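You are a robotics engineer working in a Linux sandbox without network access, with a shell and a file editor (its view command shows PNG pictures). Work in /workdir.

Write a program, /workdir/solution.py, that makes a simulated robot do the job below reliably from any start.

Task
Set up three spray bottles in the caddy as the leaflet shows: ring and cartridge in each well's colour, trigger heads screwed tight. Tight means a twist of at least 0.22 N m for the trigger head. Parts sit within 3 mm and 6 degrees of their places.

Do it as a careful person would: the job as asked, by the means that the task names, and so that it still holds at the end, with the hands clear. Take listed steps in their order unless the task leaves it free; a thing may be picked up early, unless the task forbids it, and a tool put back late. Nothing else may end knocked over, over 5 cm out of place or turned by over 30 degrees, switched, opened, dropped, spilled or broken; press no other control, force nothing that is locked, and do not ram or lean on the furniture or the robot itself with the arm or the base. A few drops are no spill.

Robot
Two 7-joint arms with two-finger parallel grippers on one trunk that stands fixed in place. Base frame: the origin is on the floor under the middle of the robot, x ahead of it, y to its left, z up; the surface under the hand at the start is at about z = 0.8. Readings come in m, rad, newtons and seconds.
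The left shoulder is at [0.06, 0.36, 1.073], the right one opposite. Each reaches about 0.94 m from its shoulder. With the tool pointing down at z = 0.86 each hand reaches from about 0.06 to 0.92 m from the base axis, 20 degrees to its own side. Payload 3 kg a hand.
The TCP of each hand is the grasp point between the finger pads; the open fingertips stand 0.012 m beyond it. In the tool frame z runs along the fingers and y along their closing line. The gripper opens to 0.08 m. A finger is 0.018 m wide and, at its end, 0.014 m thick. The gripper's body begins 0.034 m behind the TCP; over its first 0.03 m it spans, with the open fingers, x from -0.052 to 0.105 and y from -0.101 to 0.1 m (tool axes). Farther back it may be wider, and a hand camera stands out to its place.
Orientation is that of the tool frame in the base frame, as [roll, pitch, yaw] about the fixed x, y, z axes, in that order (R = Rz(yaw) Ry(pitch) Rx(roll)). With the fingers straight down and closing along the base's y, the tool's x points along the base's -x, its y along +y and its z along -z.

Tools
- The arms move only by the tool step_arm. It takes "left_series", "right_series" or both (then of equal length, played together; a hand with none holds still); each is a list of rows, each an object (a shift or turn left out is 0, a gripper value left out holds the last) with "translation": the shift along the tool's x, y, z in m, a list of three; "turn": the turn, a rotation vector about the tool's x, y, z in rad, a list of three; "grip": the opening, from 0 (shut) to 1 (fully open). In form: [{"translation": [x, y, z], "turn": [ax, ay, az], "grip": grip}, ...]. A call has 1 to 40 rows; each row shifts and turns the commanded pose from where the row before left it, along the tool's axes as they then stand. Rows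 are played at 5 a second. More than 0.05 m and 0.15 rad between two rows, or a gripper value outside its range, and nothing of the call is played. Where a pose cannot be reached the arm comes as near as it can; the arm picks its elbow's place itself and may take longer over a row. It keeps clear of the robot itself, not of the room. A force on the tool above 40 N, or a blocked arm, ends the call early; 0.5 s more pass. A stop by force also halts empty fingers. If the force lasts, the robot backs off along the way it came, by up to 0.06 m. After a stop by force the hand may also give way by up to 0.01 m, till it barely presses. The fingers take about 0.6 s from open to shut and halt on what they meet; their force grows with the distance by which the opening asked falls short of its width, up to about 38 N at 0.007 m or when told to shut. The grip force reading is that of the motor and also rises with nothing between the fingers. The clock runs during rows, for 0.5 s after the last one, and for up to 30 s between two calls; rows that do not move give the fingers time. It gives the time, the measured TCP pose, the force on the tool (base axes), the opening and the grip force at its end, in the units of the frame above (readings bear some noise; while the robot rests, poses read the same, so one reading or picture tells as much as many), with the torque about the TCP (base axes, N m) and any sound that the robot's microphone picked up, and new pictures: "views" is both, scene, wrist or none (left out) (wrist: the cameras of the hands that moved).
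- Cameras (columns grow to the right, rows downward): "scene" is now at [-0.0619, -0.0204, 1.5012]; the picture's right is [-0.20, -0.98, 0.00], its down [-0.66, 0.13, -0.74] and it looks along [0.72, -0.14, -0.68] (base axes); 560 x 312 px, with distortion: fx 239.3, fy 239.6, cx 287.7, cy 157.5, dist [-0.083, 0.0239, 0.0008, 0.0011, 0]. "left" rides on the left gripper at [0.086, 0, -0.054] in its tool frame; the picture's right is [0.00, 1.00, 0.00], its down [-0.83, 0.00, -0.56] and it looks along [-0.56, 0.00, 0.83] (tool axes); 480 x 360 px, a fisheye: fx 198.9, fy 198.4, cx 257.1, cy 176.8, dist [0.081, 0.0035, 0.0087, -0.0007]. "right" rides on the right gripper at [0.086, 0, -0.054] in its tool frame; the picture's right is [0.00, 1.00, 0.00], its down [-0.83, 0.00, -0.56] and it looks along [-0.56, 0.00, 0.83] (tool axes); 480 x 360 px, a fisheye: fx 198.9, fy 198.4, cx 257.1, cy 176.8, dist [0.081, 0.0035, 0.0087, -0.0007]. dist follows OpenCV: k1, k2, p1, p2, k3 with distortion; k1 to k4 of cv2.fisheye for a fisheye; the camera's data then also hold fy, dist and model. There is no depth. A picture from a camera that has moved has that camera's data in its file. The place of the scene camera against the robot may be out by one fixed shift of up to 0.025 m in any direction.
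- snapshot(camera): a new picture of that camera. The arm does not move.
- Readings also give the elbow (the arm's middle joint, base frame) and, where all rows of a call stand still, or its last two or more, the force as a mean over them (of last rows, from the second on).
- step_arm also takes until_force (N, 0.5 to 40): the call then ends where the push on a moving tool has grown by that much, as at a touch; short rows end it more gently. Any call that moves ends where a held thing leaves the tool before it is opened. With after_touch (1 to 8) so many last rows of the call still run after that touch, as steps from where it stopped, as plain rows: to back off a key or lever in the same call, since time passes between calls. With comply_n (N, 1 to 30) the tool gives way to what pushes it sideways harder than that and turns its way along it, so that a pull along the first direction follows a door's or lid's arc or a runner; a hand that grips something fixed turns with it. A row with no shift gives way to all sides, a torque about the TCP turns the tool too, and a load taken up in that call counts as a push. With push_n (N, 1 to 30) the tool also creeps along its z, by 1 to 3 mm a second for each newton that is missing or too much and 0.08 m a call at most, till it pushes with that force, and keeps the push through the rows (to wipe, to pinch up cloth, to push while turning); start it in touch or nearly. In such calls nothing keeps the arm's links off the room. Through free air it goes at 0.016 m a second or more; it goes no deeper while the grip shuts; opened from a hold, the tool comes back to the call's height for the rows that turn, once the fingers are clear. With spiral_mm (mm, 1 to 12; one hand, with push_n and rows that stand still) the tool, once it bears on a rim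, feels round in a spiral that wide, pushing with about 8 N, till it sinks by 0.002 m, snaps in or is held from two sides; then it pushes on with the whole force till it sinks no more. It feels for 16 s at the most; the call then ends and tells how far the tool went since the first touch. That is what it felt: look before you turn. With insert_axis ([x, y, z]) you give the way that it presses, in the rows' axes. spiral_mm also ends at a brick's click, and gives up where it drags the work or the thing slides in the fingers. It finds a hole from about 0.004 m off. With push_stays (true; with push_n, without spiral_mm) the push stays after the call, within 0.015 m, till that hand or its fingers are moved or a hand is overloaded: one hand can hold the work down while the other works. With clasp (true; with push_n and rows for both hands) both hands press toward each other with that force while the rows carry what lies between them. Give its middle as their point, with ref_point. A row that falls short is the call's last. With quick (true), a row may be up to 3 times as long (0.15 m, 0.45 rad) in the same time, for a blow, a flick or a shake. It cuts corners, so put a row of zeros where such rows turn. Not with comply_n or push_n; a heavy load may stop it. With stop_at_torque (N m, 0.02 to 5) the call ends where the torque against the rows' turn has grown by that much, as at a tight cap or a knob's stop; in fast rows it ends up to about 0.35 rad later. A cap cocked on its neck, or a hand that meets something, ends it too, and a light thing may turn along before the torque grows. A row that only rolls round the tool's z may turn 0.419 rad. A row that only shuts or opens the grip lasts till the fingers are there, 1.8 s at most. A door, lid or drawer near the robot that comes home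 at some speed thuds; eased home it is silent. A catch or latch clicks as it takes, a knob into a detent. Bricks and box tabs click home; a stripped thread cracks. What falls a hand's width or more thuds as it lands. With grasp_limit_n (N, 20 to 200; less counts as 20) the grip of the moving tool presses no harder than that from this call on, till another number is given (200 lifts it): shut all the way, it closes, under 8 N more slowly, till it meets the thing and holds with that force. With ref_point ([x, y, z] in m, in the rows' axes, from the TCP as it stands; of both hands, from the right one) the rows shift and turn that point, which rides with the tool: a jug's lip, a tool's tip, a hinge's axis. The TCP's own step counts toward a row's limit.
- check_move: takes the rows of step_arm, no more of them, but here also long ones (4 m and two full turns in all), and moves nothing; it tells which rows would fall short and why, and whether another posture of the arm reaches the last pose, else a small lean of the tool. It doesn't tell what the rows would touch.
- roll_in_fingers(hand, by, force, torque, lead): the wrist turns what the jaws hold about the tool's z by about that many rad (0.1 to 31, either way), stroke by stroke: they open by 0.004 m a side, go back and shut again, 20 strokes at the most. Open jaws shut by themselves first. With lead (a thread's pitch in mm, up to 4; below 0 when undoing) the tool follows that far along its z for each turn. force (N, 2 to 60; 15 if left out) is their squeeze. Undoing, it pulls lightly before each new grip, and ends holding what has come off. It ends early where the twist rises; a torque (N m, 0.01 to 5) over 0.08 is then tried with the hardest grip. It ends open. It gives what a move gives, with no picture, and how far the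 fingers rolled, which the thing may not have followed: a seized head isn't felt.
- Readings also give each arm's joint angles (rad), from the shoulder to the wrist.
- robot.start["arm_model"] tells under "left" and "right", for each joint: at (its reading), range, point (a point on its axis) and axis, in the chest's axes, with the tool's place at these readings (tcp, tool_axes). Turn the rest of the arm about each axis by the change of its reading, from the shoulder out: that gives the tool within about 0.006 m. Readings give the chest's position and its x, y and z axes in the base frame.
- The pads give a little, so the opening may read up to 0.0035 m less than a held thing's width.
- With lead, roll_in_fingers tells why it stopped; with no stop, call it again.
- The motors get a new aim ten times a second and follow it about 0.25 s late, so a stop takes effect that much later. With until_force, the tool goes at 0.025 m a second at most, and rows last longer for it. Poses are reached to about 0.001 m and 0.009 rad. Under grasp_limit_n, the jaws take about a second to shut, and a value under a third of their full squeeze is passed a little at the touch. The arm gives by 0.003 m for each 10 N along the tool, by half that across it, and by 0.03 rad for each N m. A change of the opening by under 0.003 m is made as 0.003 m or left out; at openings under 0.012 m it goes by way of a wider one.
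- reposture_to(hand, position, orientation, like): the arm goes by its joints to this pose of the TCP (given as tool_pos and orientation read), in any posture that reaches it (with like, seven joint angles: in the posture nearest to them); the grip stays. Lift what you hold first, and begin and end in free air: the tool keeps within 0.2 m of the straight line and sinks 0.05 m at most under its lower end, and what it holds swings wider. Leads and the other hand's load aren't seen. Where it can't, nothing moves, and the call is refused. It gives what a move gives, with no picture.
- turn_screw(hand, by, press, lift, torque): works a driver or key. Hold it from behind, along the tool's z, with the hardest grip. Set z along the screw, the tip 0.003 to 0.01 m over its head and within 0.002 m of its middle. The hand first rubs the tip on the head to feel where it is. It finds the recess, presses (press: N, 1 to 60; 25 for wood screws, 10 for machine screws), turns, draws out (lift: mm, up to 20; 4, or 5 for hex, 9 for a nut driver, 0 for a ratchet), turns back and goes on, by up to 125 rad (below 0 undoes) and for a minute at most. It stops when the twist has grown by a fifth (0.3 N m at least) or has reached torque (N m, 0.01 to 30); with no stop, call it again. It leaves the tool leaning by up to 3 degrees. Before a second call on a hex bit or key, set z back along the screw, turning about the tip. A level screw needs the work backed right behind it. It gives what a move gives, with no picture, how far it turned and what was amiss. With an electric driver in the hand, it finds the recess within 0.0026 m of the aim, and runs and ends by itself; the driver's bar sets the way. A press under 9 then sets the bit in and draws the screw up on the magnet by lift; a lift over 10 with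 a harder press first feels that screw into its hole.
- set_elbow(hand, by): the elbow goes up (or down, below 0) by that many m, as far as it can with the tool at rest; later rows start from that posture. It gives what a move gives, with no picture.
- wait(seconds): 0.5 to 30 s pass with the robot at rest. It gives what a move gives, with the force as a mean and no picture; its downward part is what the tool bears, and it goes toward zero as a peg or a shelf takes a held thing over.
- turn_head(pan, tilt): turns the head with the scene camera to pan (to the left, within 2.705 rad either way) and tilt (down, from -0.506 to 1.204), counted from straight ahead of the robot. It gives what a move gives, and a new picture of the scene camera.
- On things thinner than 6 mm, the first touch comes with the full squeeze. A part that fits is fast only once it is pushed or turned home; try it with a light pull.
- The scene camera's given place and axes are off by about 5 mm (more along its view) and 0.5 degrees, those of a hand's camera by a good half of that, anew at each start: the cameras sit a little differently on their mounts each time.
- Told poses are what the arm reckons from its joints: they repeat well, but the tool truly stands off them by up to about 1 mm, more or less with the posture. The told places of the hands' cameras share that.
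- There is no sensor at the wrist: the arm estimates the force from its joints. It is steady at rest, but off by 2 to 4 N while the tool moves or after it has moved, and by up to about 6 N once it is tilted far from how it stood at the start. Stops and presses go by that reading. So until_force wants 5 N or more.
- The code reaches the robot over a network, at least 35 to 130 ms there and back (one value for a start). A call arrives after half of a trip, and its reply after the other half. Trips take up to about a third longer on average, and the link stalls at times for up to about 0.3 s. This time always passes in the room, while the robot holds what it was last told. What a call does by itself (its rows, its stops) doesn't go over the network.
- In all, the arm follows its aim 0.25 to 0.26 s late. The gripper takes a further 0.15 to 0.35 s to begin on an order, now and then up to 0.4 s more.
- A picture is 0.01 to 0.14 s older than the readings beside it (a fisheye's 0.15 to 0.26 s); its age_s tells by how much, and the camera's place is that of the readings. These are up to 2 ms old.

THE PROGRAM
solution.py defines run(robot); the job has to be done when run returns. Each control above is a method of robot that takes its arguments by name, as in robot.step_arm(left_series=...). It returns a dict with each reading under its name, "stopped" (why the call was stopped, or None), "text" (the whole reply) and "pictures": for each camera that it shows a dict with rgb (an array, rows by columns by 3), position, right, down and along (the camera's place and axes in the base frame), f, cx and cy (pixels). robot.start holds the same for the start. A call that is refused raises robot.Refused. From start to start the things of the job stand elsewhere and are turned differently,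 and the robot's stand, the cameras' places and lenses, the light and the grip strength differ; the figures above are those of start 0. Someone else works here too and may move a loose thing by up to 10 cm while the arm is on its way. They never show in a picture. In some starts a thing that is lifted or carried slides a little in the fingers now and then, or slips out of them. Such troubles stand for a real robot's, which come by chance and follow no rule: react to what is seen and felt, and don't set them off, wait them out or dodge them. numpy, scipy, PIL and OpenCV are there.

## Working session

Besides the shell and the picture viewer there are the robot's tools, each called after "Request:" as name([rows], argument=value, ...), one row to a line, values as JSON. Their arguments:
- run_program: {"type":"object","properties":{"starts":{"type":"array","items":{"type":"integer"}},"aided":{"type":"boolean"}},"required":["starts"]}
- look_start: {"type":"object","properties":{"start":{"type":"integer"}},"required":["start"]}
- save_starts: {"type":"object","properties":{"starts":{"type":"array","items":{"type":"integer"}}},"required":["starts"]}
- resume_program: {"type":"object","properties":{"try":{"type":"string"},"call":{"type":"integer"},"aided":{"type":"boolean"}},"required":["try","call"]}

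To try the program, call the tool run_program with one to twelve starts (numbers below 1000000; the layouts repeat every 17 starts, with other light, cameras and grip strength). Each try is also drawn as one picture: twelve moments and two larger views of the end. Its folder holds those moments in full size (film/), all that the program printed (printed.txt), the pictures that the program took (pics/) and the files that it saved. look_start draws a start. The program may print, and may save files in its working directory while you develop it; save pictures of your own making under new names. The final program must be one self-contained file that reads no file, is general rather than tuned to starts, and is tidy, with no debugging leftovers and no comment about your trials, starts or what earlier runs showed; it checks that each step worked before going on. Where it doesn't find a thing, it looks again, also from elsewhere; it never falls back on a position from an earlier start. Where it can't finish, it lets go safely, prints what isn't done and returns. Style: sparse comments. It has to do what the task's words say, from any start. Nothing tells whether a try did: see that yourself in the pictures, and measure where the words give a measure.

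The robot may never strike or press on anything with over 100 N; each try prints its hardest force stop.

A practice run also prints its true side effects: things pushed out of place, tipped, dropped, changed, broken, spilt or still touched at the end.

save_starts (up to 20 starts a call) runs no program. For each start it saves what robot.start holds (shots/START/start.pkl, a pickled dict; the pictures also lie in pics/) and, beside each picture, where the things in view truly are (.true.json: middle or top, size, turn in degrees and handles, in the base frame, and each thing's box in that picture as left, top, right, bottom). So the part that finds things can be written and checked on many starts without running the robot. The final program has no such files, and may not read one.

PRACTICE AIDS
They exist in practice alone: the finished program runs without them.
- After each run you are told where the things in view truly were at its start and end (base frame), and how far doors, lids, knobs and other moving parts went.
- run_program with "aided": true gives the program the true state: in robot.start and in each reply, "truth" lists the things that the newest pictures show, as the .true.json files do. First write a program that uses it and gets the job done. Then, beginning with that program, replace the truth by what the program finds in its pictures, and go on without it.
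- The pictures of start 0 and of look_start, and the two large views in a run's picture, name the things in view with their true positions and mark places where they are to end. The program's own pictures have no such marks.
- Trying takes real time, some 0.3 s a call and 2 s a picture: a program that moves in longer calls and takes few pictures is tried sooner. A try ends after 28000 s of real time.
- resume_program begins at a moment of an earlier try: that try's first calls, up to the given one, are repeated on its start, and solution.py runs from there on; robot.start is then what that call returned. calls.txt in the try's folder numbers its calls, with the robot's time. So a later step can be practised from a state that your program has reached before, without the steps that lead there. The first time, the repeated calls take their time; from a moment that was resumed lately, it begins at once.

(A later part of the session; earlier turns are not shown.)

```bash
cd /workdir && cat src/e_plan.py src/f_rig.py src/g_scene.py
```

```text
# ---------------------------------------------------------------- planning

HOVER = 70 * MM
SPINS = {"bottle": 4, "ring": 24, "cartridge": 24, "head": 1}


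class Holds:
    """Ways to hold a kind of part: the tool's pose in the part's frame, width, opening and cost."""

    def __init__(self, name, rows):
        T = np.array([turn(Z, spin * DEG) @ pose((0, 0, height * MM)) @ turn(Y, tilt * DEG) @ DOWN @ turn(Z, flip * np.pi)
                      for spin, height, tilt, flip, *_ in rows])
        width, opening, cost = np.array([row[4:] for row in rows]).T
        fits = hand_gaps(SHAPES[name].skin, T, opening * MM, HOVER) > 1.4 * MM
        self.T, self.width, self.opening, self.cost = T[fits], width[fits] * MM, opening[fits] * MM, cost[fits]


def ring_height(tilt):
    return 2 + 12 * np.cos(tilt * DEG) + 9 * abs(np.sin(tilt * DEG))


HOLDS = {
    "bottle": Holds("bottle", [(0, height, tilt, 0, 49, 68, abs(tilt) / 25 + cost) for tilt in range(-135, 136, 15)
                               for height, cost in ((84.5, 0), (77, -0.2), (62, 0), (40, 0), (18, 1))]
                    + [(spin, 108, tilt, 0, 27, 46, 4 + abs(tilt) / 25) for tilt in range(-60, 61, 15)
                       for spin in (0, 30, 60)]),
    "ring": Holds("red ring", [(0, ring_height(tilt) + more, tilt, 0, 44, 60, abs(tilt) / 15 + more)
                               for tilt in range(-45, 46, 15) for more in (0, 2.5)]),
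    "cartridge": Holds("red cartridge", [(0, 48, tilt, 0, 28, 46, abs(tilt) / 25) for tilt in range(-90, 91, 15)]
                       + [(0, 25, tilt, 0, 20.5, 42, 4) for tilt in range(-135, 136, 15)]),
    "head": Holds("head", [(spin, 104, tilt, flip, 36, 45, abs(wrap(spin, 180) % 180 - 90) / 12 + abs(tilt - 75) / 15)
                           for spin in range(0, 360, 15) for tilt in range(45, 150, 10) for flip in (0, 1)]),
    "standing head": Holds("head", [(0, 149, 0, flip, 21, 46, 6 - 6 * flip) for flip in (0, 1)]),
}


def spun(poses, count):
    return np.array([T @ turn(Z, 2 * np.pi * k / count) for T in poses for k in range(count)])


def alike_poses(body):
    """The poses that look the same as the body's; round parts start with their y axis level."""
    T = body.T
    if SPINS[body.kind] > 4 and lean(T) > 3 * DEG:
        T = T @ turn(Z, heading(T[2, :3]))
    return spun([T], SPINS[body.kind])


def reach(arm, world, poses, holds, base, rise=0.0, most=240):
    """Costs and postures for the part in each pose (rows) with each hold (columns).

    The hand comes or leaves along its own z, and where rise is given also from that far above.
    """
    cost = np.array(np.broadcast_to(base, (len(poses), len(holds.T))), float)
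    postures = np.zeros(cost.shape + (7,))
    p, h = np.nonzero(np.isfinite(cost))
    T, total = poses[p] @ holds.T[h], cost[p, h]

    def keep(chosen):
        nonlocal p, h, T, total
        p, h, T, total = p[chosen], h[chosen], T[chosen], total[chosen]
        return len(p)

    def tight(gaps, least):
        return np.where(gaps > least, (np.maximum(least + 12 * MM - gaps, 0) / (5 * MM)) ** 2, np.inf)

    cost[:] = np.inf
    wrist = np.linalg.norm(T[:, :3, 3] - 0.21 * T[:, :3, 2] - arm.shoulder, axis=1)
    if not keep((T[:, 2, 2] < 0.2) & (wrist < 0.815)):
        return cost, postures
    floors, zones = world.room_gaps(T, holds.opening[h])
    total += np.where(floors > 1 * MM, tight(zones, 3 * MM), np.inf)
    if not keep(np.isfinite(total)):
        return cost, postures
    gaps = hand_gaps(world.points, T, holds.opening[h], HOVER)
    for share in (0.3, 0.6, 1) if rise else ():
        tilted = np.flatnonzero((gaps > 2 * MM) & (T[:, 2, 2] > -0.999))
        if len(tilted):
            above = pose(share * rise * Z) @ T[tilted]
            gaps[tilted] = np.minimum(gaps[tilted], hand_gaps(world.points, above, holds.width[h[tilted]]))
    total += tight(gaps, 2 * MM)
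    stretch = np.linalg.norm(T[:, :3, 3] - 0.21 * T[:, :3, 2] - arm.shoulder, axis=1) > 0.76
    order = np.argsort(total + 3 * stretch + 3 * np.random.default_rng(0).random(len(p)))
    if not keep(order[np.isfinite(total[order])][:most]):
        return cost, postures
    q, strain = arm.solve(T)
    ends = [T @ pose(-HOVER * Z)] + ([pose(rise * Z) @ T] if rise else [])
    for end in ends:
        strain[arm.inverse(end, q, 6)[1] > 1 * MM] = np.inf
    cost[p, h], postures[p, h] = total + strain + tight(world.arm_gaps(arm, q), 0), q
    return cost, postures


class Goal:
    """Poses at which a part may be put, how far it is lowered into them, and the cost of each."""

    def __init__(self, poses, rise, cost=0.0):
        self.poses, self.rise, self.cost = np.array(poses), rise, np.zeros(len(poses)) + cost


class Plan:
    def __init__(self, cost, arm, holds, h, pick, q_pick, place, q_place):
        self.cost, self.arm, self.pick, self.q_pick, self.place, self.q_place = cost, arm, pick, q_pick, place, q_place
        self.hold, self.width, self.opening = holds.T[h], holds.width[h], holds.opening[h]


def holds_for(body):
    return HOLDS["standing head" if body.kind == "head" and lean(body.T) < 30 * DEG else body.kind]


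def plan_move(arms, world, body, goal):
    """The best way for one arm to take the body straight to the goal, or None."""
    holds, poses, plans = holds_for(body), alike_poses(body), []
    for arm in arms:
        pick, q_pick = reach(arm, world, poses, holds, holds.cost)
        place, q_place = reach(arm, world, goal.poses, holds, pick.min(0) + goal.cost[:, None], goal.rise)
        g, h = np.unravel_index(place.argmin(), place.shape)
        p = pick[:, h].argmin()
        if np.isfinite(place[g, h]):
            plans.append(Plan(place[g, h], arm, holds, h, poses[p], q_pick[p, h], goal.poses[g], q_place[g, h]))
    return min(plans, key=lambda plan: plan.cost, default=None)


def onward(arms, world, body, stops, goal):
    """The cost of taking the body from each of the stops on to the goal."""
    holds, count, costs = holds_for(body.at(stops[0])), SPINS[body.kind], []
    for arm in arms:
        place = reach(arm, world, goal.poses, holds, holds.cost + goal.cost[:, None], goal.rise)[0].min(0)
        pick = reach(arm, world, spun(stops, count), holds, place, most=600)[0]
        costs.append(pick.reshape(len(stops), -1).min(1))
    return np.min(costs, 0)


def free_spots(board, points, count):
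    """Places on the mat with the most room around them."""
    spots = carry(board.T, np.array([(x, y, 0) for x in np.arange(-0.11, 0.1, 0.02) for y in np.arange(-0.33, 0.33, 0.02)]))
    room = np.minimum(cKDTree(points[:, :2]).query(spots[:, :2])[0], 0.11)
    merit = room - 0.05 * np.linalg.norm(spots[:, :2] - board.T[:2, 3] + (0.1, 0), axis=1)
    chosen = []
    for _ in range(count):
        chosen.append(spots[merit.argmax()] * (1, 1, 0))
        merit[np.linalg.norm(spots[:, :2] - chosen[-1][:2], axis=1) < 0.07] = -np.inf
    return chosen


def layby(arms, board, world, later, body, goal):
    """A goal of places on the mat from which the body can go on to the given goal in the later world."""
    attitudes = [] if body.kind == "head" else resting(body.name, 0, MAT, (0, 30, 60) if body.kind == "bottle" else [0])
    if body.kind in LYING and lean(body.T) > 60 * DEG:
        attitudes += resting(body.name, LYING[body.kind], MAT, range(0, 360, 30))
    stops = np.array([pose(spot) @ T for spot in free_spots(board, np.vstack([world.points, later.points]), 5)
                      for T in attitudes])
    skins = carry(stops, body.shape.skin[::3])
    room = np.minimum(*(place.tree.query(skins, distance_upper_bound=FAR)[0].min(1) for place in (world, later)))
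    on_mat = (abs(carry(inv(board.T), carry(stops, body.shape.middle[None]))[:, 0, :2]) < (0.12, 0.35)).all(1)
    stops = stops[(room > 20 * MM) & on_mat]
    if not len(stops):
        return None
    cost = np.minimum(onward(arms, later, body, stops, goal), 60) + 3 * (lean(stops) > 0.1)
    return Goal(spun(stops, SPINS[body.kind]), 40 * MM, np.repeat(cost, SPINS[body.kind]))


def route(arm, world, begin, end, opening, load):
    """Postures through which the arm gets from one posture to another, raised as far as needed."""
    ends, best = arm.forward(np.array([begin, end]))[0], (-np.inf, None)
    for level, back in ((0, 0), (1.0, 0), (1.07, 0), (1.14, 0), (1.22, 0), (1.14, 0.12), (1.25, 0.15)):
        raised = ends.copy()
        raised[:, 2, 3] = np.maximum(raised[:, 2, 3], level)
        raised[:, 0, 3] -= back
        vias = arm.inverse(raised, np.array([begin, end]), 10, 0)[0]
        stops = [begin, *vias[np.linalg.norm(raised - ends, axis=(1, 2)) > 10 * MM], end]
        q = np.vstack([np.linspace(a, b, int(abs(b - a).max() / 0.06) + 2) for a, b in zip(stops, stops[1:])])
        T = arm.forward(q)[0]
        gaps = np.minimum(world.gaps(T, opening, load), world.arm_gaps(arm, q) + 10 * MM)
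        wanted = np.minimum(*(gaps[k] + 0.15 * np.linalg.norm(T[:, :3, 3] - T[k, :3, 3], axis=1) for k in (0, -1)))
        spare = np.min(gaps - np.minimum(0.8 * wanted, 22 * MM))
        if spare >= 0:
            return stops[1:]
        best = max(best, (min(gaps[1:-1].min(initial=FAR), FAR), stops[1:]), key=lambda pair: pair[0])
    return best[1] if best[0] > 4 * MM else None


# ---------------------------------------------------------------- the robot

class Trouble(Exception):
    """A step did not go as planned."""


def rows_between(begin, end, step=40 * MM, angle=0.12):
    shift, spin = end[:3, 3] - begin[:3, 3], rotvec(begin[:3, :3].T @ end[:3, :3])
    n = int(max(np.linalg.norm(shift) / step, np.linalg.norm(spin) / angle)) + 1
    axes = [begin[:3, :3] @ Rotation.from_rotvec(spin * k / n).as_matrix() for k in range(n)]
    return [{"translation": (shift @ R / n).tolist(), "turn": (spin / n).tolist()} for R in axes]


def apart(a, b):
    """Distance and angle between two poses."""
    return np.linalg.norm(a[:3, 3] - b[:3, 3]), np.linalg.norm(rotvec(a[:3, :3].T @ b[:3, :3]))


def within(a, b, distance, angle):
    return bool(np.all(np.array(apart(a, b)) < (distance, angle)))


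class Rig:
    """The robot's controls and its latest readings."""
    SPAN = 80 * MM

    def __init__(self, robot):
        self.robot, self.now = robot, robot.start
        self.arms = [Arm(side, robot.start) for side in ("right", "left")]

    def read(self, arm, name):
        return np.array(self.now[f"{arm.side}_{name}"])

    def tool(self, arm):
        return pose(self.read(arm, "tool_pos"), Rotation.from_euler("xyz", self.read(arm, "orientation")).as_matrix())

    def joints(self, arm):
        return self.read(arm, "joint angles")

    def width(self, arm):
        return float(self.read(arm, "gripper_width"))

    def play(self, arm, rows, **options):
        """Plays the rows; tells why they were stopped, if they were."""
        for first in range(0, len(rows), 40):
            self.now = self.robot.step_arm(**{arm.side + "_series": rows[first:first + 40]}, **options)
            if self.now["stopped"]:
                return self.now["stopped"]
        return None

    def slide(self, arm, T, step=40 * MM, **options):
        return self.play(arm, rows_between(self.tool(arm), T, step), **options)

    def grip(self, arm, opening):
        if abs(self.width(arm) - opening) > 2 * MM:
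            self.play(arm, [{"grip": float(opening / self.SPAN)}])

    def swing(self, arm, q, T=None, longest=1.8):
        """Goes straight through joint space to the posture, whose exact pose may be given."""
        begin = self.joints(arm)
        if abs(q - begin).max() < longest:
            goal = arm.forward(q[None])[0][0] if T is None else T
            try:
                self.now = self.robot.reposture_to(
                    hand=arm.side, position=goal[:3, 3].tolist(), like=q.tolist(),
                    orientation=Rotation.from_matrix(goal[:3, :3]).as_euler("xyz").tolist())
            except self.robot.Refused as refusal:
                if abs(q - begin).max() < 0.3:
                    raise Trouble(f"the {arm.side} arm cannot move there ({refusal})") from None
            else:
                if self.now["stopped"]:
                    raise Trouble(f"the {arm.side} arm was stopped ({self.now['stopped']})")
                return
        self.swing(arm, (begin + q) / 2)
        self.swing(arm, q, T)

    def look(self, arm):
        self.now = self.robot.wait(seconds=0.5)
        picture = self.robot.snapshot(camera=arm.side)["pictures"][arm.side]
        return View(picture, self.tool(arm), self.width(arm), arm.mount)


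# ---------------------------------------------------------------- what is where

NAMES = ["bottle"] * 3 + ["head"] * 3 + [f"{colour} {kind}" for kind in ("ring", "cartridge") for colour in COLOURS]
SEAT = {"bottle": 4 * MM, "ring": 86.4 * MM, "cartridge": 70.2 * MM, "head": 9 * MM}
THREAD_TRAVEL, THREAD_TURN = 5 * MM, 616 * DEG
RISE = {"bottle": 62 * MM, "ring": 62 * MM, "cartridge": 70 * MM, "head": 128 * MM}
CARTRIDGE_DROP = 14 * MM


class Well:
    """A well of the caddy, its colour, and the parts that sit in it."""

    def __init__(self, caddy, place, colour):
        self.caddy, self.place, self.colour, self.parts = caddy, place, colour, {}

    def seat(self, kind):
        T = self.caddy.T @ pose(self.place * (MM, MM, 0) + SEAT["bottle"] * Z)
        if "bottle" in self.parts:
            T[:3, 3] = self.parts["bottle"].T[:3, 3]
        return T if kind == "bottle" else T @ pose(SEAT[kind] * Z) @ turn(Z, np.pi * (kind == "head"))

    def name(self, kind):
        return f"{self.colour} {kind}" if kind in ("ring", "cartridge") else kind

    def needs(self, kind):
        return len(self.parts) == PARTS.index(kind)

    def goal(self, kind):
        T = self.seat(kind)
        if kind == "head":
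            T = T @ pose(THREAD_TRAVEL * Z) @ turn(Z, THREAD_TURN)
        if kind == "cartridge":
            T = T @ pose(CARTRIDGE_DROP * Z)
        return Goal(spun([T], SPINS[kind]), RISE[kind])


class Scene:
    def __init__(self, board, caddy):
        self.board, self.caddy = board, caddy
        self.fixed, self.loose, self.wells = [caddy], [], []
        self.zones = []

    def seated(self):
        return [part for well in self.wells for part in well.parts.values()]

    def bodies(self, *but):
        return [body for body in self.fixed + self.seated() + self.loose if body not in but]

    def world(self, *but):
        return World(self.board, self.bodies(*but), self.zones)

    def later(self, body):
        """The world as it will be when it is the body's turn."""
        stage = PARTS.index(body.kind)
        if all(well.needs(body.kind) or body.kind in well.parts for well in self.wells):
            return self.world(body)
        filled = [Body(well.name(kind), well.seat(kind)) for well in self.wells for kind in PARTS[:stage]]
        waiting = [other for other in self.loose if other is not body and PARTS.index(other.kind) >= stage]
        return World(self.board, self.fixed + filled + waiting, self.zones)

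    def post_goal(self, arms, world, head):
        """The posts in which a head can be stood and then taken from above."""
        poses = spun([self.board.T @ pose(post * (MM, MM, 0) + 4 * MM * Z) for post in POSTS], 24)
        holds = HOLDS["standing head"]
        cost = np.min([reach(arm, world, poses, holds, holds.cost, RISE["head"])[0].min(1) for arm in arms], 0)
        return Goal(poses, RISE["head"], cost)

    def goal_for(self, arms, world, body):
        """Where the body has to go next."""
        if body.kind == "head" and lean(body.T) > 30 * DEG:
            return self.post_goal(arms, world, body)
        goals = [well.goal(body.kind) for well in self.wells
                 if well.name(body.kind) == body.name and body.kind not in well.parts]
        return Goal(np.vstack([goal.poses for goal in goals]), goals[0].rise)
```

```bash
cd /workdir; cat dev.py dims.py pl.py t9.py t10.py both.sh
```

```text
import pickle,glob,os,time,sys
import numpy as np, cv2
np.set_printoptions(suppress=True,linewidth=200,precision=4)
for f in sorted(glob.glob('/workdir/src/*.py')): exec(compile(open(f).read(),f,'exec'))
from vw import sheet
def load(run,widths=None,mounts=None):
    if isinstance(run,int): run=os.path.basename((glob.glob(f'/workdir/runs/018_start{run}')+glob.glob(f'/workdir/runs/019_start{run}'))[0])
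    S=pickle.load(open(f'/workdir/runs/{run}/shots.pkl','rb'))
    M=mounts or {'left':np.zeros(6),'right':np.zeros(6)}
    V=[]
    for i,s in enumerate(S):
        v=View(s,pose(*s['tool']),0.08 if widths is None else widths[i],M[s['hand']]); v.raw=s['rgb']; v.tag=s['tag']; v.truth=s['truth']; v.hand=s['hand']; V.append(v)
    th={(t['name'],tuple(t['centre'])):t for s in S for t in (s['truth'] or [])}
    return V,M,list(th.values())
def draw(v,bodies,k=3,crop=None,others=(),found=False,gamma=0.75):
    im=cv2.resize((255*np.clip(v.rgb/1.3,0,1)**gamma).astype(np.uint8),None,fx=k,fy=k,interpolation=cv2.INTER_CUBIC)
    for b in bodies:
        e=Edges(b,v,2,[o for o in list(bodies)+list(others) if o is not b])
        if not e.count: continue
        for p,n,m,t in zip(e.uv,e.normal,e.miss,e.trust):
            cv2.circle(im,tuple(np.round(((p+.5)*k-.5)*4).astype(int)),3,(255,255,0) if t*np.exp(-(m/.9)**2)>.4 else (255,0,255),-1,shift=2)
    if crop is not None:
        c,r=crop; c=v.project(np.array(c)); im=cv2.getRectSubPix(im,(int(2*r*k),int(2*r*k)),tuple(map(float,c*k)))
    return im
from dev import *
import dev
def score(shape,items):
    a=b=0
    for body,V,oth in items:
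        body.shape=shape
        for v in V:
            e=Edges(body,v,3,oth)
            if e.count:
                w=1/np.linalg.norm(body.centre-v.T[:3,3])**2
                a+=w*np.sum(e.trust*np.exp(-(e.miss/1.2)**2)); b+=w*np.minimum(e.length,1).sum()
    return a/b
def tune(make,x,items,refit,steps,rounds=2,names=None):
    x=np.array(x,float)
    for r in range(rounds):
        sh=make(*x)
        for it in items: it[0].shape=sh
        refit()
        for i in range(len(x)):
            if not steps[i]: continue
            ds=np.array([-2,-1,0,1,2])*steps[i]/(1+r*.5); s=[]
            for d in ds:
                y=x.copy(); y[i]+=d; s.append(score(make(*y),items))
            s=np.array(s); k=s.argmax()
            if 0<k<4: x[i]+=ds[k]+(ds[1]-ds[0])*.5*(s[k-1]-s[k+1])/(s[k-1]-2*s[k]+s[k+1])
            else: x[i]+=ds[k]
        print(np.round(x,2),round(score(make(*x),items),4),flush=True)
    sh=make(*x)
    for it in items: it[0].shape=sh
    return x
def truth_bodies(th):
    g=lambda n:[t for t in th if t['name']==n][0]
    return Body('caddy',pose(np.r_[g('bottle caddy')['centre'][:2],MAT])),Body('board',pose(np.r_[g('bottle caddy board')['centre'][:2],MAT]))
def from_truth(t):
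    n=t['name']; yaw=t['yaw']*DEG; tilt=t['tilt']*DEG
    name={'square bottle':'bottle','trigger head':'head'}.get(n) or n.split()[0]+' '+n.split()[-1]
    out=[]
    spins={'head':(-90,90),'bottle':(0,30,60) if tilt else (0,)}.get(name,(0,))
    for s in spins:
        R=turn(Z,yaw)@turn(Y,tilt)@turn(Z,s*DEG)
        out.append(Body(name,pose(t['centre'])@R@pose(-SHAPES[name].centre)))
    return out
def near(V,p,d): return [v for v in V if np.linalg.norm(v.T[:3,3]-p)<d]
from dims import *
def scene(s):
    st=pickle.load(open(f'shots/{s}/start.pkl','rb')); arms=[Arm(k,st) for k in ('right','left')]
    A=[Body(*x) for x in pickle.load(open(f'lay/{s}.pkl','rb'))]
    sc=Scene(A[0],A[1]); sc.fixed.append(A[2]); sc.loose=A[3:]; sc.wells=[Well(A[1],p,c) for p,c in zip(WELLS,('red','blue','green'))]
    return arms,sc
def at(sc,x,y): return min(sc.loose,key=lambda b:np.linalg.norm((b.centre-sc.board.T[:3,3])[:2]*1000-(x,y)))
def why(arms,w,poses,holds,n=6,rise=0):
    T=(poses[:,None]@holds.T[None]).reshape(-1,4,4); op=np.tile(holds.opening,len(poses)); k=T[:,2,2]<.2; T=T[k]; op=op[k]
    f,z=w.room_gaps(T,op); g=hand_gaps(w.points,T,op,HOVER); g0=hand_gaps(w.points,T,op)
    for i in np.argsort(-np.minimum(np.where(f>.001,1,f),np.minimum(z,g)))[:n]:
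        o=''
        for a in arms:
            q,s=a.solve(T[i:i+1]); o+=f' {a.side[0]} {s[0]:.1f} arm {w.arm_gaps(a,q)[0]*1000:.0f} hov {a.inverse(T[i:i+1]@pose(-HOVER*Z),q,6)[1][0]*1000:.1f}'
        print(f'floor {f[i]*1000:.1f} zone {z[i]*1000:.0f} gap {g[i]*1000:.1f} ({g0[i]*1000:.1f}) z {np.round(T[i,:3,2],2)} x {np.round(T[i,:3,0],2)}',o)
def top(sc,T=None,opening=.045,k=1.0,box=(-210,260,-260,260)):
    im=np.full((int((box[1]-box[0])*k),int((box[3]-box[2])*k),3),235,np.uint8); B=sc.board.T[:3,3]
    def poly(P,col,fill=True):
        P=(P-B)*1000; h=cv2.convexHull((np.c_[box[3]-P[:,1],box[1]-P[:,0]]*k*8).astype(np.int32))
        cv2.fillConvexPoly(im,h,col,cv2.LINE_AA,3) if fill else cv2.polylines(im,[h],True,col,1,cv2.LINE_AA,3)
    col=dict(red=(220,40,40),green=(30,160,60),blue=(40,80,230),white=(255,255,255),grey=(150,150,150),dark=(70,70,70),glass=(170,200,210))
    for b in [sc.board]+sc.bodies():
        for p in b.shape.pieces: poly(carry(b.T,p.corners),(190,190,170) if b.name=='caddy' else (0,0,0) if b.name=='board' and p.tone=='grey' else col[p.tone])
    if T is not None:
        for bx in HAND: poly(carry(T,block(*bx)),(255,140,0),False)
        for sg in (1,-1): poly(carry(T,(block(*FINGER[0])+Y*opening/2)*(1,sg,1)),(255,0,255),False)
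    return im
from dims import *
def desc(plan,sc):
    T=plan.pick@plan.hold; P=plan.place@plan.hold
    return f'{plan.arm.side[0]} c{plan.cost:.0f} t{180-lean(T)/DEG:.0f}/{180-lean(P)/DEG:.0f}'
for s in map(int,sys.argv[1:]):
    st=pickle.load(open(f'shots/{s}/start.pkl','rb')); arms=[Arm(k,st) for k in ('right','left')]
    A=[Body(*x) for x in pickle.load(open(f'lay/{s}.pkl','rb'))]
    sc=Scene(A[0],A[1]); sc.fixed.append(A[2]); sc.loose=A[3:]; sc.wells=[Well(A[1],p,c) for p,c in zip(WELLS,('red','blue','green'))]
    t0=time.time(); o=f'== {s}:'
    rel=lambda b:f'{b.name[0]}{b.kind[0].upper()}({(b.centre-A[0].T[:3,3])[0]*1000:.0f},{(b.centre-A[0].T[:3,3])[1]*1000:.0f})'
    def aside(b):
        global o
        later=sc.later(b); w=sc.world(b); g=layby(arms,sc.board,w,later,b,sc.goal_for(arms,later,b))
        p=g and plan_move(arms,w,b,g)
        o+=f' ASIDE {rel(b)} '+(desc(p,sc) if p else 'NONE')
        if p: b.T=p.place; o+='->'+rel(b)
        o+=';'
        return p
    for b in sc.loose:
        if b.kind!='bottle':
            w=sc.later(b); p=plan_move(arms,w,b,sc.goal_for(arms,w,b))
            if p is None or p.cost>25: o+=f' [{p.cost if p else -1:.0f}]'; aside(b)
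    o+='\n   '
    for kind in PARTS:
        for k in range(9):
            B=[b for b in sc.loose if b.kind==kind]
            if not B: break
            up=[b for b in B if kind=='head' and lean(b.T)<.5]; B=up or B
            P=[]
            for b in B:
                w=sc.world(b); p=plan_move(arms,w,b,sc.goal_for(arms,w,b))
                if p: P.append((p,b))
            if not P:
                if not any(aside(b) for b in B): o+=' STUCK'; break
                continue
            p,b=min(P,key=lambda x:x[0].cost); 
            if p.cost>9 or kind=='head' and not up: o+=f' {rel(b)} {desc(p,sc)};'
            b.T=p.place
            if kind!='head' or up:
                well=min(sc.wells,key=lambda w:np.linalg.norm(w.seat(kind)[:2,3]-p.place[:2,3])); b.T=well.seat(kind); well.parts[kind]=b; sc.loose.remove(b)
    print(o,round(time.time()-t0),flush=True)
from pl import *
ims=[]
for s in [0,1,2,3,5,6,7,8,9,11,12,13,14,15,16]:
    arms,sc=scene(s); im=top(sc,k=.75)
    for b in sc.loose:
        w=sc.world(b); H=holds_for(b); c=min(reach(a,w,alike_poses(b),H,H.cost)[0].min() for a in arms)
        P=(b.centre-sc.board.T[:3,3])*1000
        if c>8: cv2.putText(im,f'{c:.0f}',(int((260-P[1])*.75),int((260-P[0])*.75)),0,.6,(255,120,0),2); print(s,b.name,np.round(P[:2]),f'{c:.0f}',end='; ')
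    cv2.putText(im,str(s),(5,20),0,.7,(0,0,0),2); ims.append(im)
sheet(ims,'v/a.png',5,1,flip=False,gamma=1)
export OMP_NUM_THREADS=1 OPENBLAS_NUM_THREADS=1
(python $1 1 14 9 12 0 2 3 5 > /tmp/a.txt 2>&1 &  python $1 6 7 8 10 11 13 15 16 > /tmp/b.txt 2>&1; wait); cat /tmp/a.txt /tmp/b.txt
```

```bash
cd /workdir && cat ex/base0.py ex/hl.py ex/e13.py ex/e14.py; cat vw.py; ls v runs | head -80
```

```text
import numpy as np, pickle, os, time
from scipy.spatial.transform import Rotation as Rot
def rv(v): return Rot.from_rotvec(v).as_matrix()
DOWN=np.diag([-1.,1,-1])
CAMP=np.array([0.086,0,-0.054])
class H:
    def __init__(s,robot):
        s.r=robot; s.last=robot.start; s.start=pickle.load(open("/workdir/shots/14/start.pkl","rb")) if "arm_model" not in robot.start else robot.start; s.shots=[]
    def pose(s,h):
        return np.array(s.last[h+'_tool_pos']),Rot.from_euler('xyz',s.last[h+'_orientation']).as_matrix()
    def rows(s,h,p,R,step=0.04,ang=0.13,grip=None):
        p0,R0=s.pose(h)
        w=Rot.from_matrix(R0.T@R).as_rotvec()
        n=int(max(1,np.ceil(np.linalg.norm(p-p0)/step),np.ceil(np.linalg.norm(w)/ang)))
        out=[]
        for i in range(n):
            Ri=R0@rv(w*i/n)
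            row=dict(translation=list(map(float,Ri.T@(p-p0)/n)),turn=list(map(float,w/n)))
            if grip is not None: row['grip']=grip
            out.append(row)
        return out
    def go(s,h,p,R,step=0.04,ang=0.13,grip=None,**k):
        rows=s.rows(h,np.array(p),R,step,ang,grip)
        for i in range(0,len(rows),40):
            s.last=s.r.step_arm(**{h+'_series':rows[i:i+40]},**k)
        q,Q=s.pose(h)
        print(h,'go',np.round(p,4),'err',np.round((q-p)*1000,1),np.round(Rot.from_matrix(Q@R.T).as_rotvec(),3),s.last['stopped'],'F',s.last[h+'_wrist_force'],'w',s.last[h+'_gripper_width'],'t',s.last['clock'])
        return s.last
    def snap(s,h,tag=''):
        r=s.r.snapshot(camera=h)
        p=r['pictures'][h]; p=dict(p); p['tool']=s.pose(h); p['tag']=tag; p['hand']=h; p['truth']=r.get('truth')
        s.shots.append(p); return p
    def look(s,h,target,d,az,el,tag=''):
        # camera at distance d from target; az: direction of the view in the plane; el: view's angle below the horizontal
        pitch=np.radians(el)-np.arctan2(0.828,0.56)
        R=rv([0,0,np.radians(az)])@rv([0,pitch,0])@DOWN
        along=R@np.array([-0.56,0,0.828])
        p=np.array(target)-d*along-R@CAMP
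        s.go(h,p,R); return s.snap(h,tag)
    def save(s): pickle.dump(s.shots,open('shots.pkl','wb'))
np.set_printoptions(suppress=True,linewidth=200)
def Z(a): return rv([0,0,np.radians(a)])
def truth(h,name,near=None,cam='right'):
    t=h.snap(cam,name)['truth']
    t=[x for x in t if name in x['name']]
    if not t: print('no',name); return None
    if near is not None: t.sort(key=lambda x:np.linalg.norm(np.array(x['centre'])[:2]-np.array(near)[:2]))
    print('  truth',t[0]['name'],t[0]['centre'],t[0]['yaw'],t[0]['tilt'],t[0]['foot_top_z']); return t[0]
def say(h,hand,tag):
    L=h.last; extra=[l for l in L['text'].split('\n') if not l.startswith(('left_','right_','chest','head pan','clock','left joints','right joints','truth'))]
    print(tag,L[hand+'_tool_pos'],'F',L[hand+'_wrist_force'],'T',L[hand+'_torque'],'w',L[hand+'_gripper_width'],L[hand+'_grip_force'],'t',L['clock'],[e[:300] for e in extra])
def grip(h,hand,w,**k):
    h.last=h.r.step_arm(**{hand+'_series':[dict(grip=w/0.08)]},**k); say(h,hand,'grip')
def shift(h,hand,d,step=0.01,**k):
    p,R=h.pose(hand); n=int(min(40,max(1,np.ceil(np.linalg.norm(d)/step))))
    h.last=h.r.step_arm(**{hand+'_series':[dict(translation=[float(x) for x in R.T@np.array(d)/n])]*n},**k); say(h,hand,'shift')
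def still(h,hand,n=3,**k):
    h.last=h.r.step_arm(**{hand+'_series':[{}]*n},**k); say(h,hand,'still')
def hop(h,hand,p,R,n=2):
    if not hasattr(h,'ch'): h.ch={k:Chain(h.start,k) for k in ('left','right')}
    ch=h.ch[hand]; q,e=ch.best(p,R); q0=np.array(h.last[hand+'_joint angles']); t0=h.last['clock']
    for i in range(1,n+1):
        qi=q0+(q-q0)*i/n; c,C=[a[0] for a in ch.fk(qi[None])[:2]]
        if i==n: c,C=np.array(p),R
        h.last=h.r.reposture_to(hand=hand,position=[float(x) for x in c],orientation=[float(x) for x in Rot.from_matrix(C).as_euler('xyz')],like=[float(x) for x in qi])
        if 0: print('hop',np.round(qi,2),np.round(c,3),round(h.last['clock']-t0,1))
def run(robot):
    h=H(robot); r='right'; W=np.array([0.535,-0.079,0]); D=DELTA
    def rep():
        t=h.snap(r)['truth']; o=[]
        for n in ('trigger','square','bottle caddy'):
            x=[a for a in t if n in a['name']]; x.sort(key=lambda x:np.linalg.norm(np.array(x['centre'])[:2]-W[:2]))
            o+=[x[0]['yaw'] if x else None]
            if n=='trigger': o+=[x[0]['foot_top_z'][0],x[0]['tilt']]
        return o
    def step(rows,**k):
        h.last=L=robot.step_arm(right_series=rows,**k)
        print('j7 %.3f'%L['right_joint angles'][6],L['right_tool_pos'],L['right_wrist_force'][2],L['right_torque'][2],L['right_gripper_width'],(L['stopped'] or '')[:60],[l for l in L['text'].split('\n') if 'sound' in l or 'heard' in l])
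    j7=lambda:h.last['right_joint angles'][6]
    step([dict(turn=[0,0,np.radians(D)/5])]*5)
    shift(h,r,[0,0,-0.115],0.01); shift(h,r,[0,0,-0.03],0.003,until_force=8); print(rep())
    total=0
    for s in range(12):
        if j7()>1.8:
            z=h.pose(r)[0][2]
            step([dict(grip=.5)]+[{}]*2+[dict(translation=[0,0,(z-1.008)/2])]*2+[{}]+[dict(turn=[0,0,-np.pi/8])]*8+[{}]+[dict(translation=[0,0,(1.008-.971)/3])]*3+[{}]+[dict(grip=0)]); print(rep())
        a=j7(); fast=total<5.5
        n=int(min(40,np.ceil((1.95-a)/(.2 if fast else .07))));d=min((1.95-a)/n,.2 if fast else .07)
        step([dict(turn=[0,0,d])]*n,push_n=10,stop_at_torque=.3); total+=j7()-a; print('total',round(np.degrees(total)),rep())
        if h.last['right_torque'][2]>.25: break
    for k in range(3):
        step([dict(turn=[0,0,.03])]+[{}]*2,push_n=10); print(rep())
    step([dict(grip=.5)]+[{}]*2); print(rep())
def run(robot):
    h=H(robot); h.ch={k:Chain(h.start,k) for k in ('left','right')}
    B=np.array([t for t in robot.start['truth'] if t['name']=='bottle caddy'][0]['centre'])*[1,1,0]+[.035,0,0]
    def view(hand,p,yaw,tag):
        for lean in (0,10,20,30):
            sh=np.array([0.06,0.36 if hand=='left' else -0.36,0]); d=(p-sh)*[1,1,0]; d/=np.linalg.norm(d)
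            R=rv(np.cross(d,[0,0,1])*np.radians(lean))@Z(yaw)@DOWN
            q,e=h.ch[hand].best(p,R)
            if e<1e-3: break
        q0=np.array(h.last[hand+'_joint angles']); n=int(np.ceil(abs(q-q0).max()/2.2))
        hop(h,hand,p,R,n)
        h.last=robot.wait(seconds=0.5)
        if tag: h.snap(hand,tag)
    view('left',np.array([0.3,0.45,1.25]),0,None)
    view('right',np.array([0.58,-0.18,1.22]),0,'over')
    for x,y,yaw in ((0.02,0,180),(0,-.22,90),(-.05,0,0),(-.03,-.30,0),(0,-.12,-90)):
        view('right',B+[x,y,1.06],yaw,'R')
    view('right',np.array([0.3,-0.45,1.25]),0,None)
    for x,y,z,yaw in ((-.02,.2,1.10,90),(-.06,.28,1.12,0),(-.02,.2,1.10,-90),(-.08,.06,1.06,-20)):
        view('left',B+[x,y,z],yaw,'L')
    h.save()
import sys,cv2,numpy as np
def sheet(ims,out,cols=2,scale=2,flip=True,gamma=0.75):
    L=[]
    for im in ims:
        if isinstance(im,str): im=cv2.imread(im)[:,:,::-1]
        im=np.ascontiguousarray(im)
        if flip: im=im[::-1,::-1]
        im=cv2.resize(im,None,fx=scale,fy=scale,interpolation=cv2.INTER_CUBIC) if scale!=1 else im
        L.append((255*(im/255.)**gamma).astype(np.uint8))
    h=max(i.shape[0] for i in L); w=max(i.shape[1] for i in L)
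    rows=(len(L)+cols-1)//cols
    W=np.zeros((rows*h,cols*w,3),np.uint8)
    for k,im in enumerate(L): W[k//cols*h:k//cols*h+im.shape[0],k%cols*w:k%cols*w+im.shape[1]]=im
    cv2.imwrite(out,W[:,:,::-1])
runs:
002_start7
003_start0
004_start14
005_start14
006_start14
007_start14
008_start14
009_start14
010_start14
011_start14
012_start14
013_start14
014_start14
015_start14
016_start14
017_start14
018_start0
018_start1
018_start14
018_start7
019_start10
019_start11
019_start12
019_start13
019_start15
019_start16
019_start2
019_start3
019_start5
019_start6
019_start8
019_start9

v:
a.png
b.png
c.png
left.png
right.png
sc0.png
sc1.png
scene.png
truth.txt
w14.png
w9.png
```

```bash
cd /workdir && export OMP_NUM_THREADS=1 && time python t10.py
```

```text
0 head [100. -56.] inf; 0 head [-139. -140.] inf; 0 head [153. 223.] inf; 1 head [ 93. -33.] inf; 1 red cartridge [ 145. -154.] inf; 2 head [153. -35.] inf; 3 head [100. 236.] 13; 3 blue ring [171. -15.] inf; 3 head [ 144. -191.] inf; 5 red ring [103. -60.] inf; 5 head [-137. -154.] inf; 6 head [38. 77.] inf; 6 head [162. -83.] inf; 7 head [ 83. -33.] inf; 7 head [ 161. -133.] inf; 8 head [-142.  158.] inf; 8 head [ 75. 155.] inf; 9 head [ 123. -190.] inf; 9 head [  51. -410.] inf; 9 blue cartridge [131. -86.] inf; 11 head [51. -6.] inf; 11 head [ 95. 300.] inf; 11 red ring [ 169. -143.] inf; 11 green cartridge [187. -56.] inf; 12 head [-142. -141.] inf; 12 red cartridge [121. -54.] inf; 12 head [150.  49.] inf; 13 head [99. 70.] inf; 14 head [154. -96.] inf; 15 head [ 149. -123.] inf; 15 head [146. -23.] inf; 16 head [ 63. -85.] inf; 
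real	1m2.517s
user	1m1.497s
sys	0m0.712s
```

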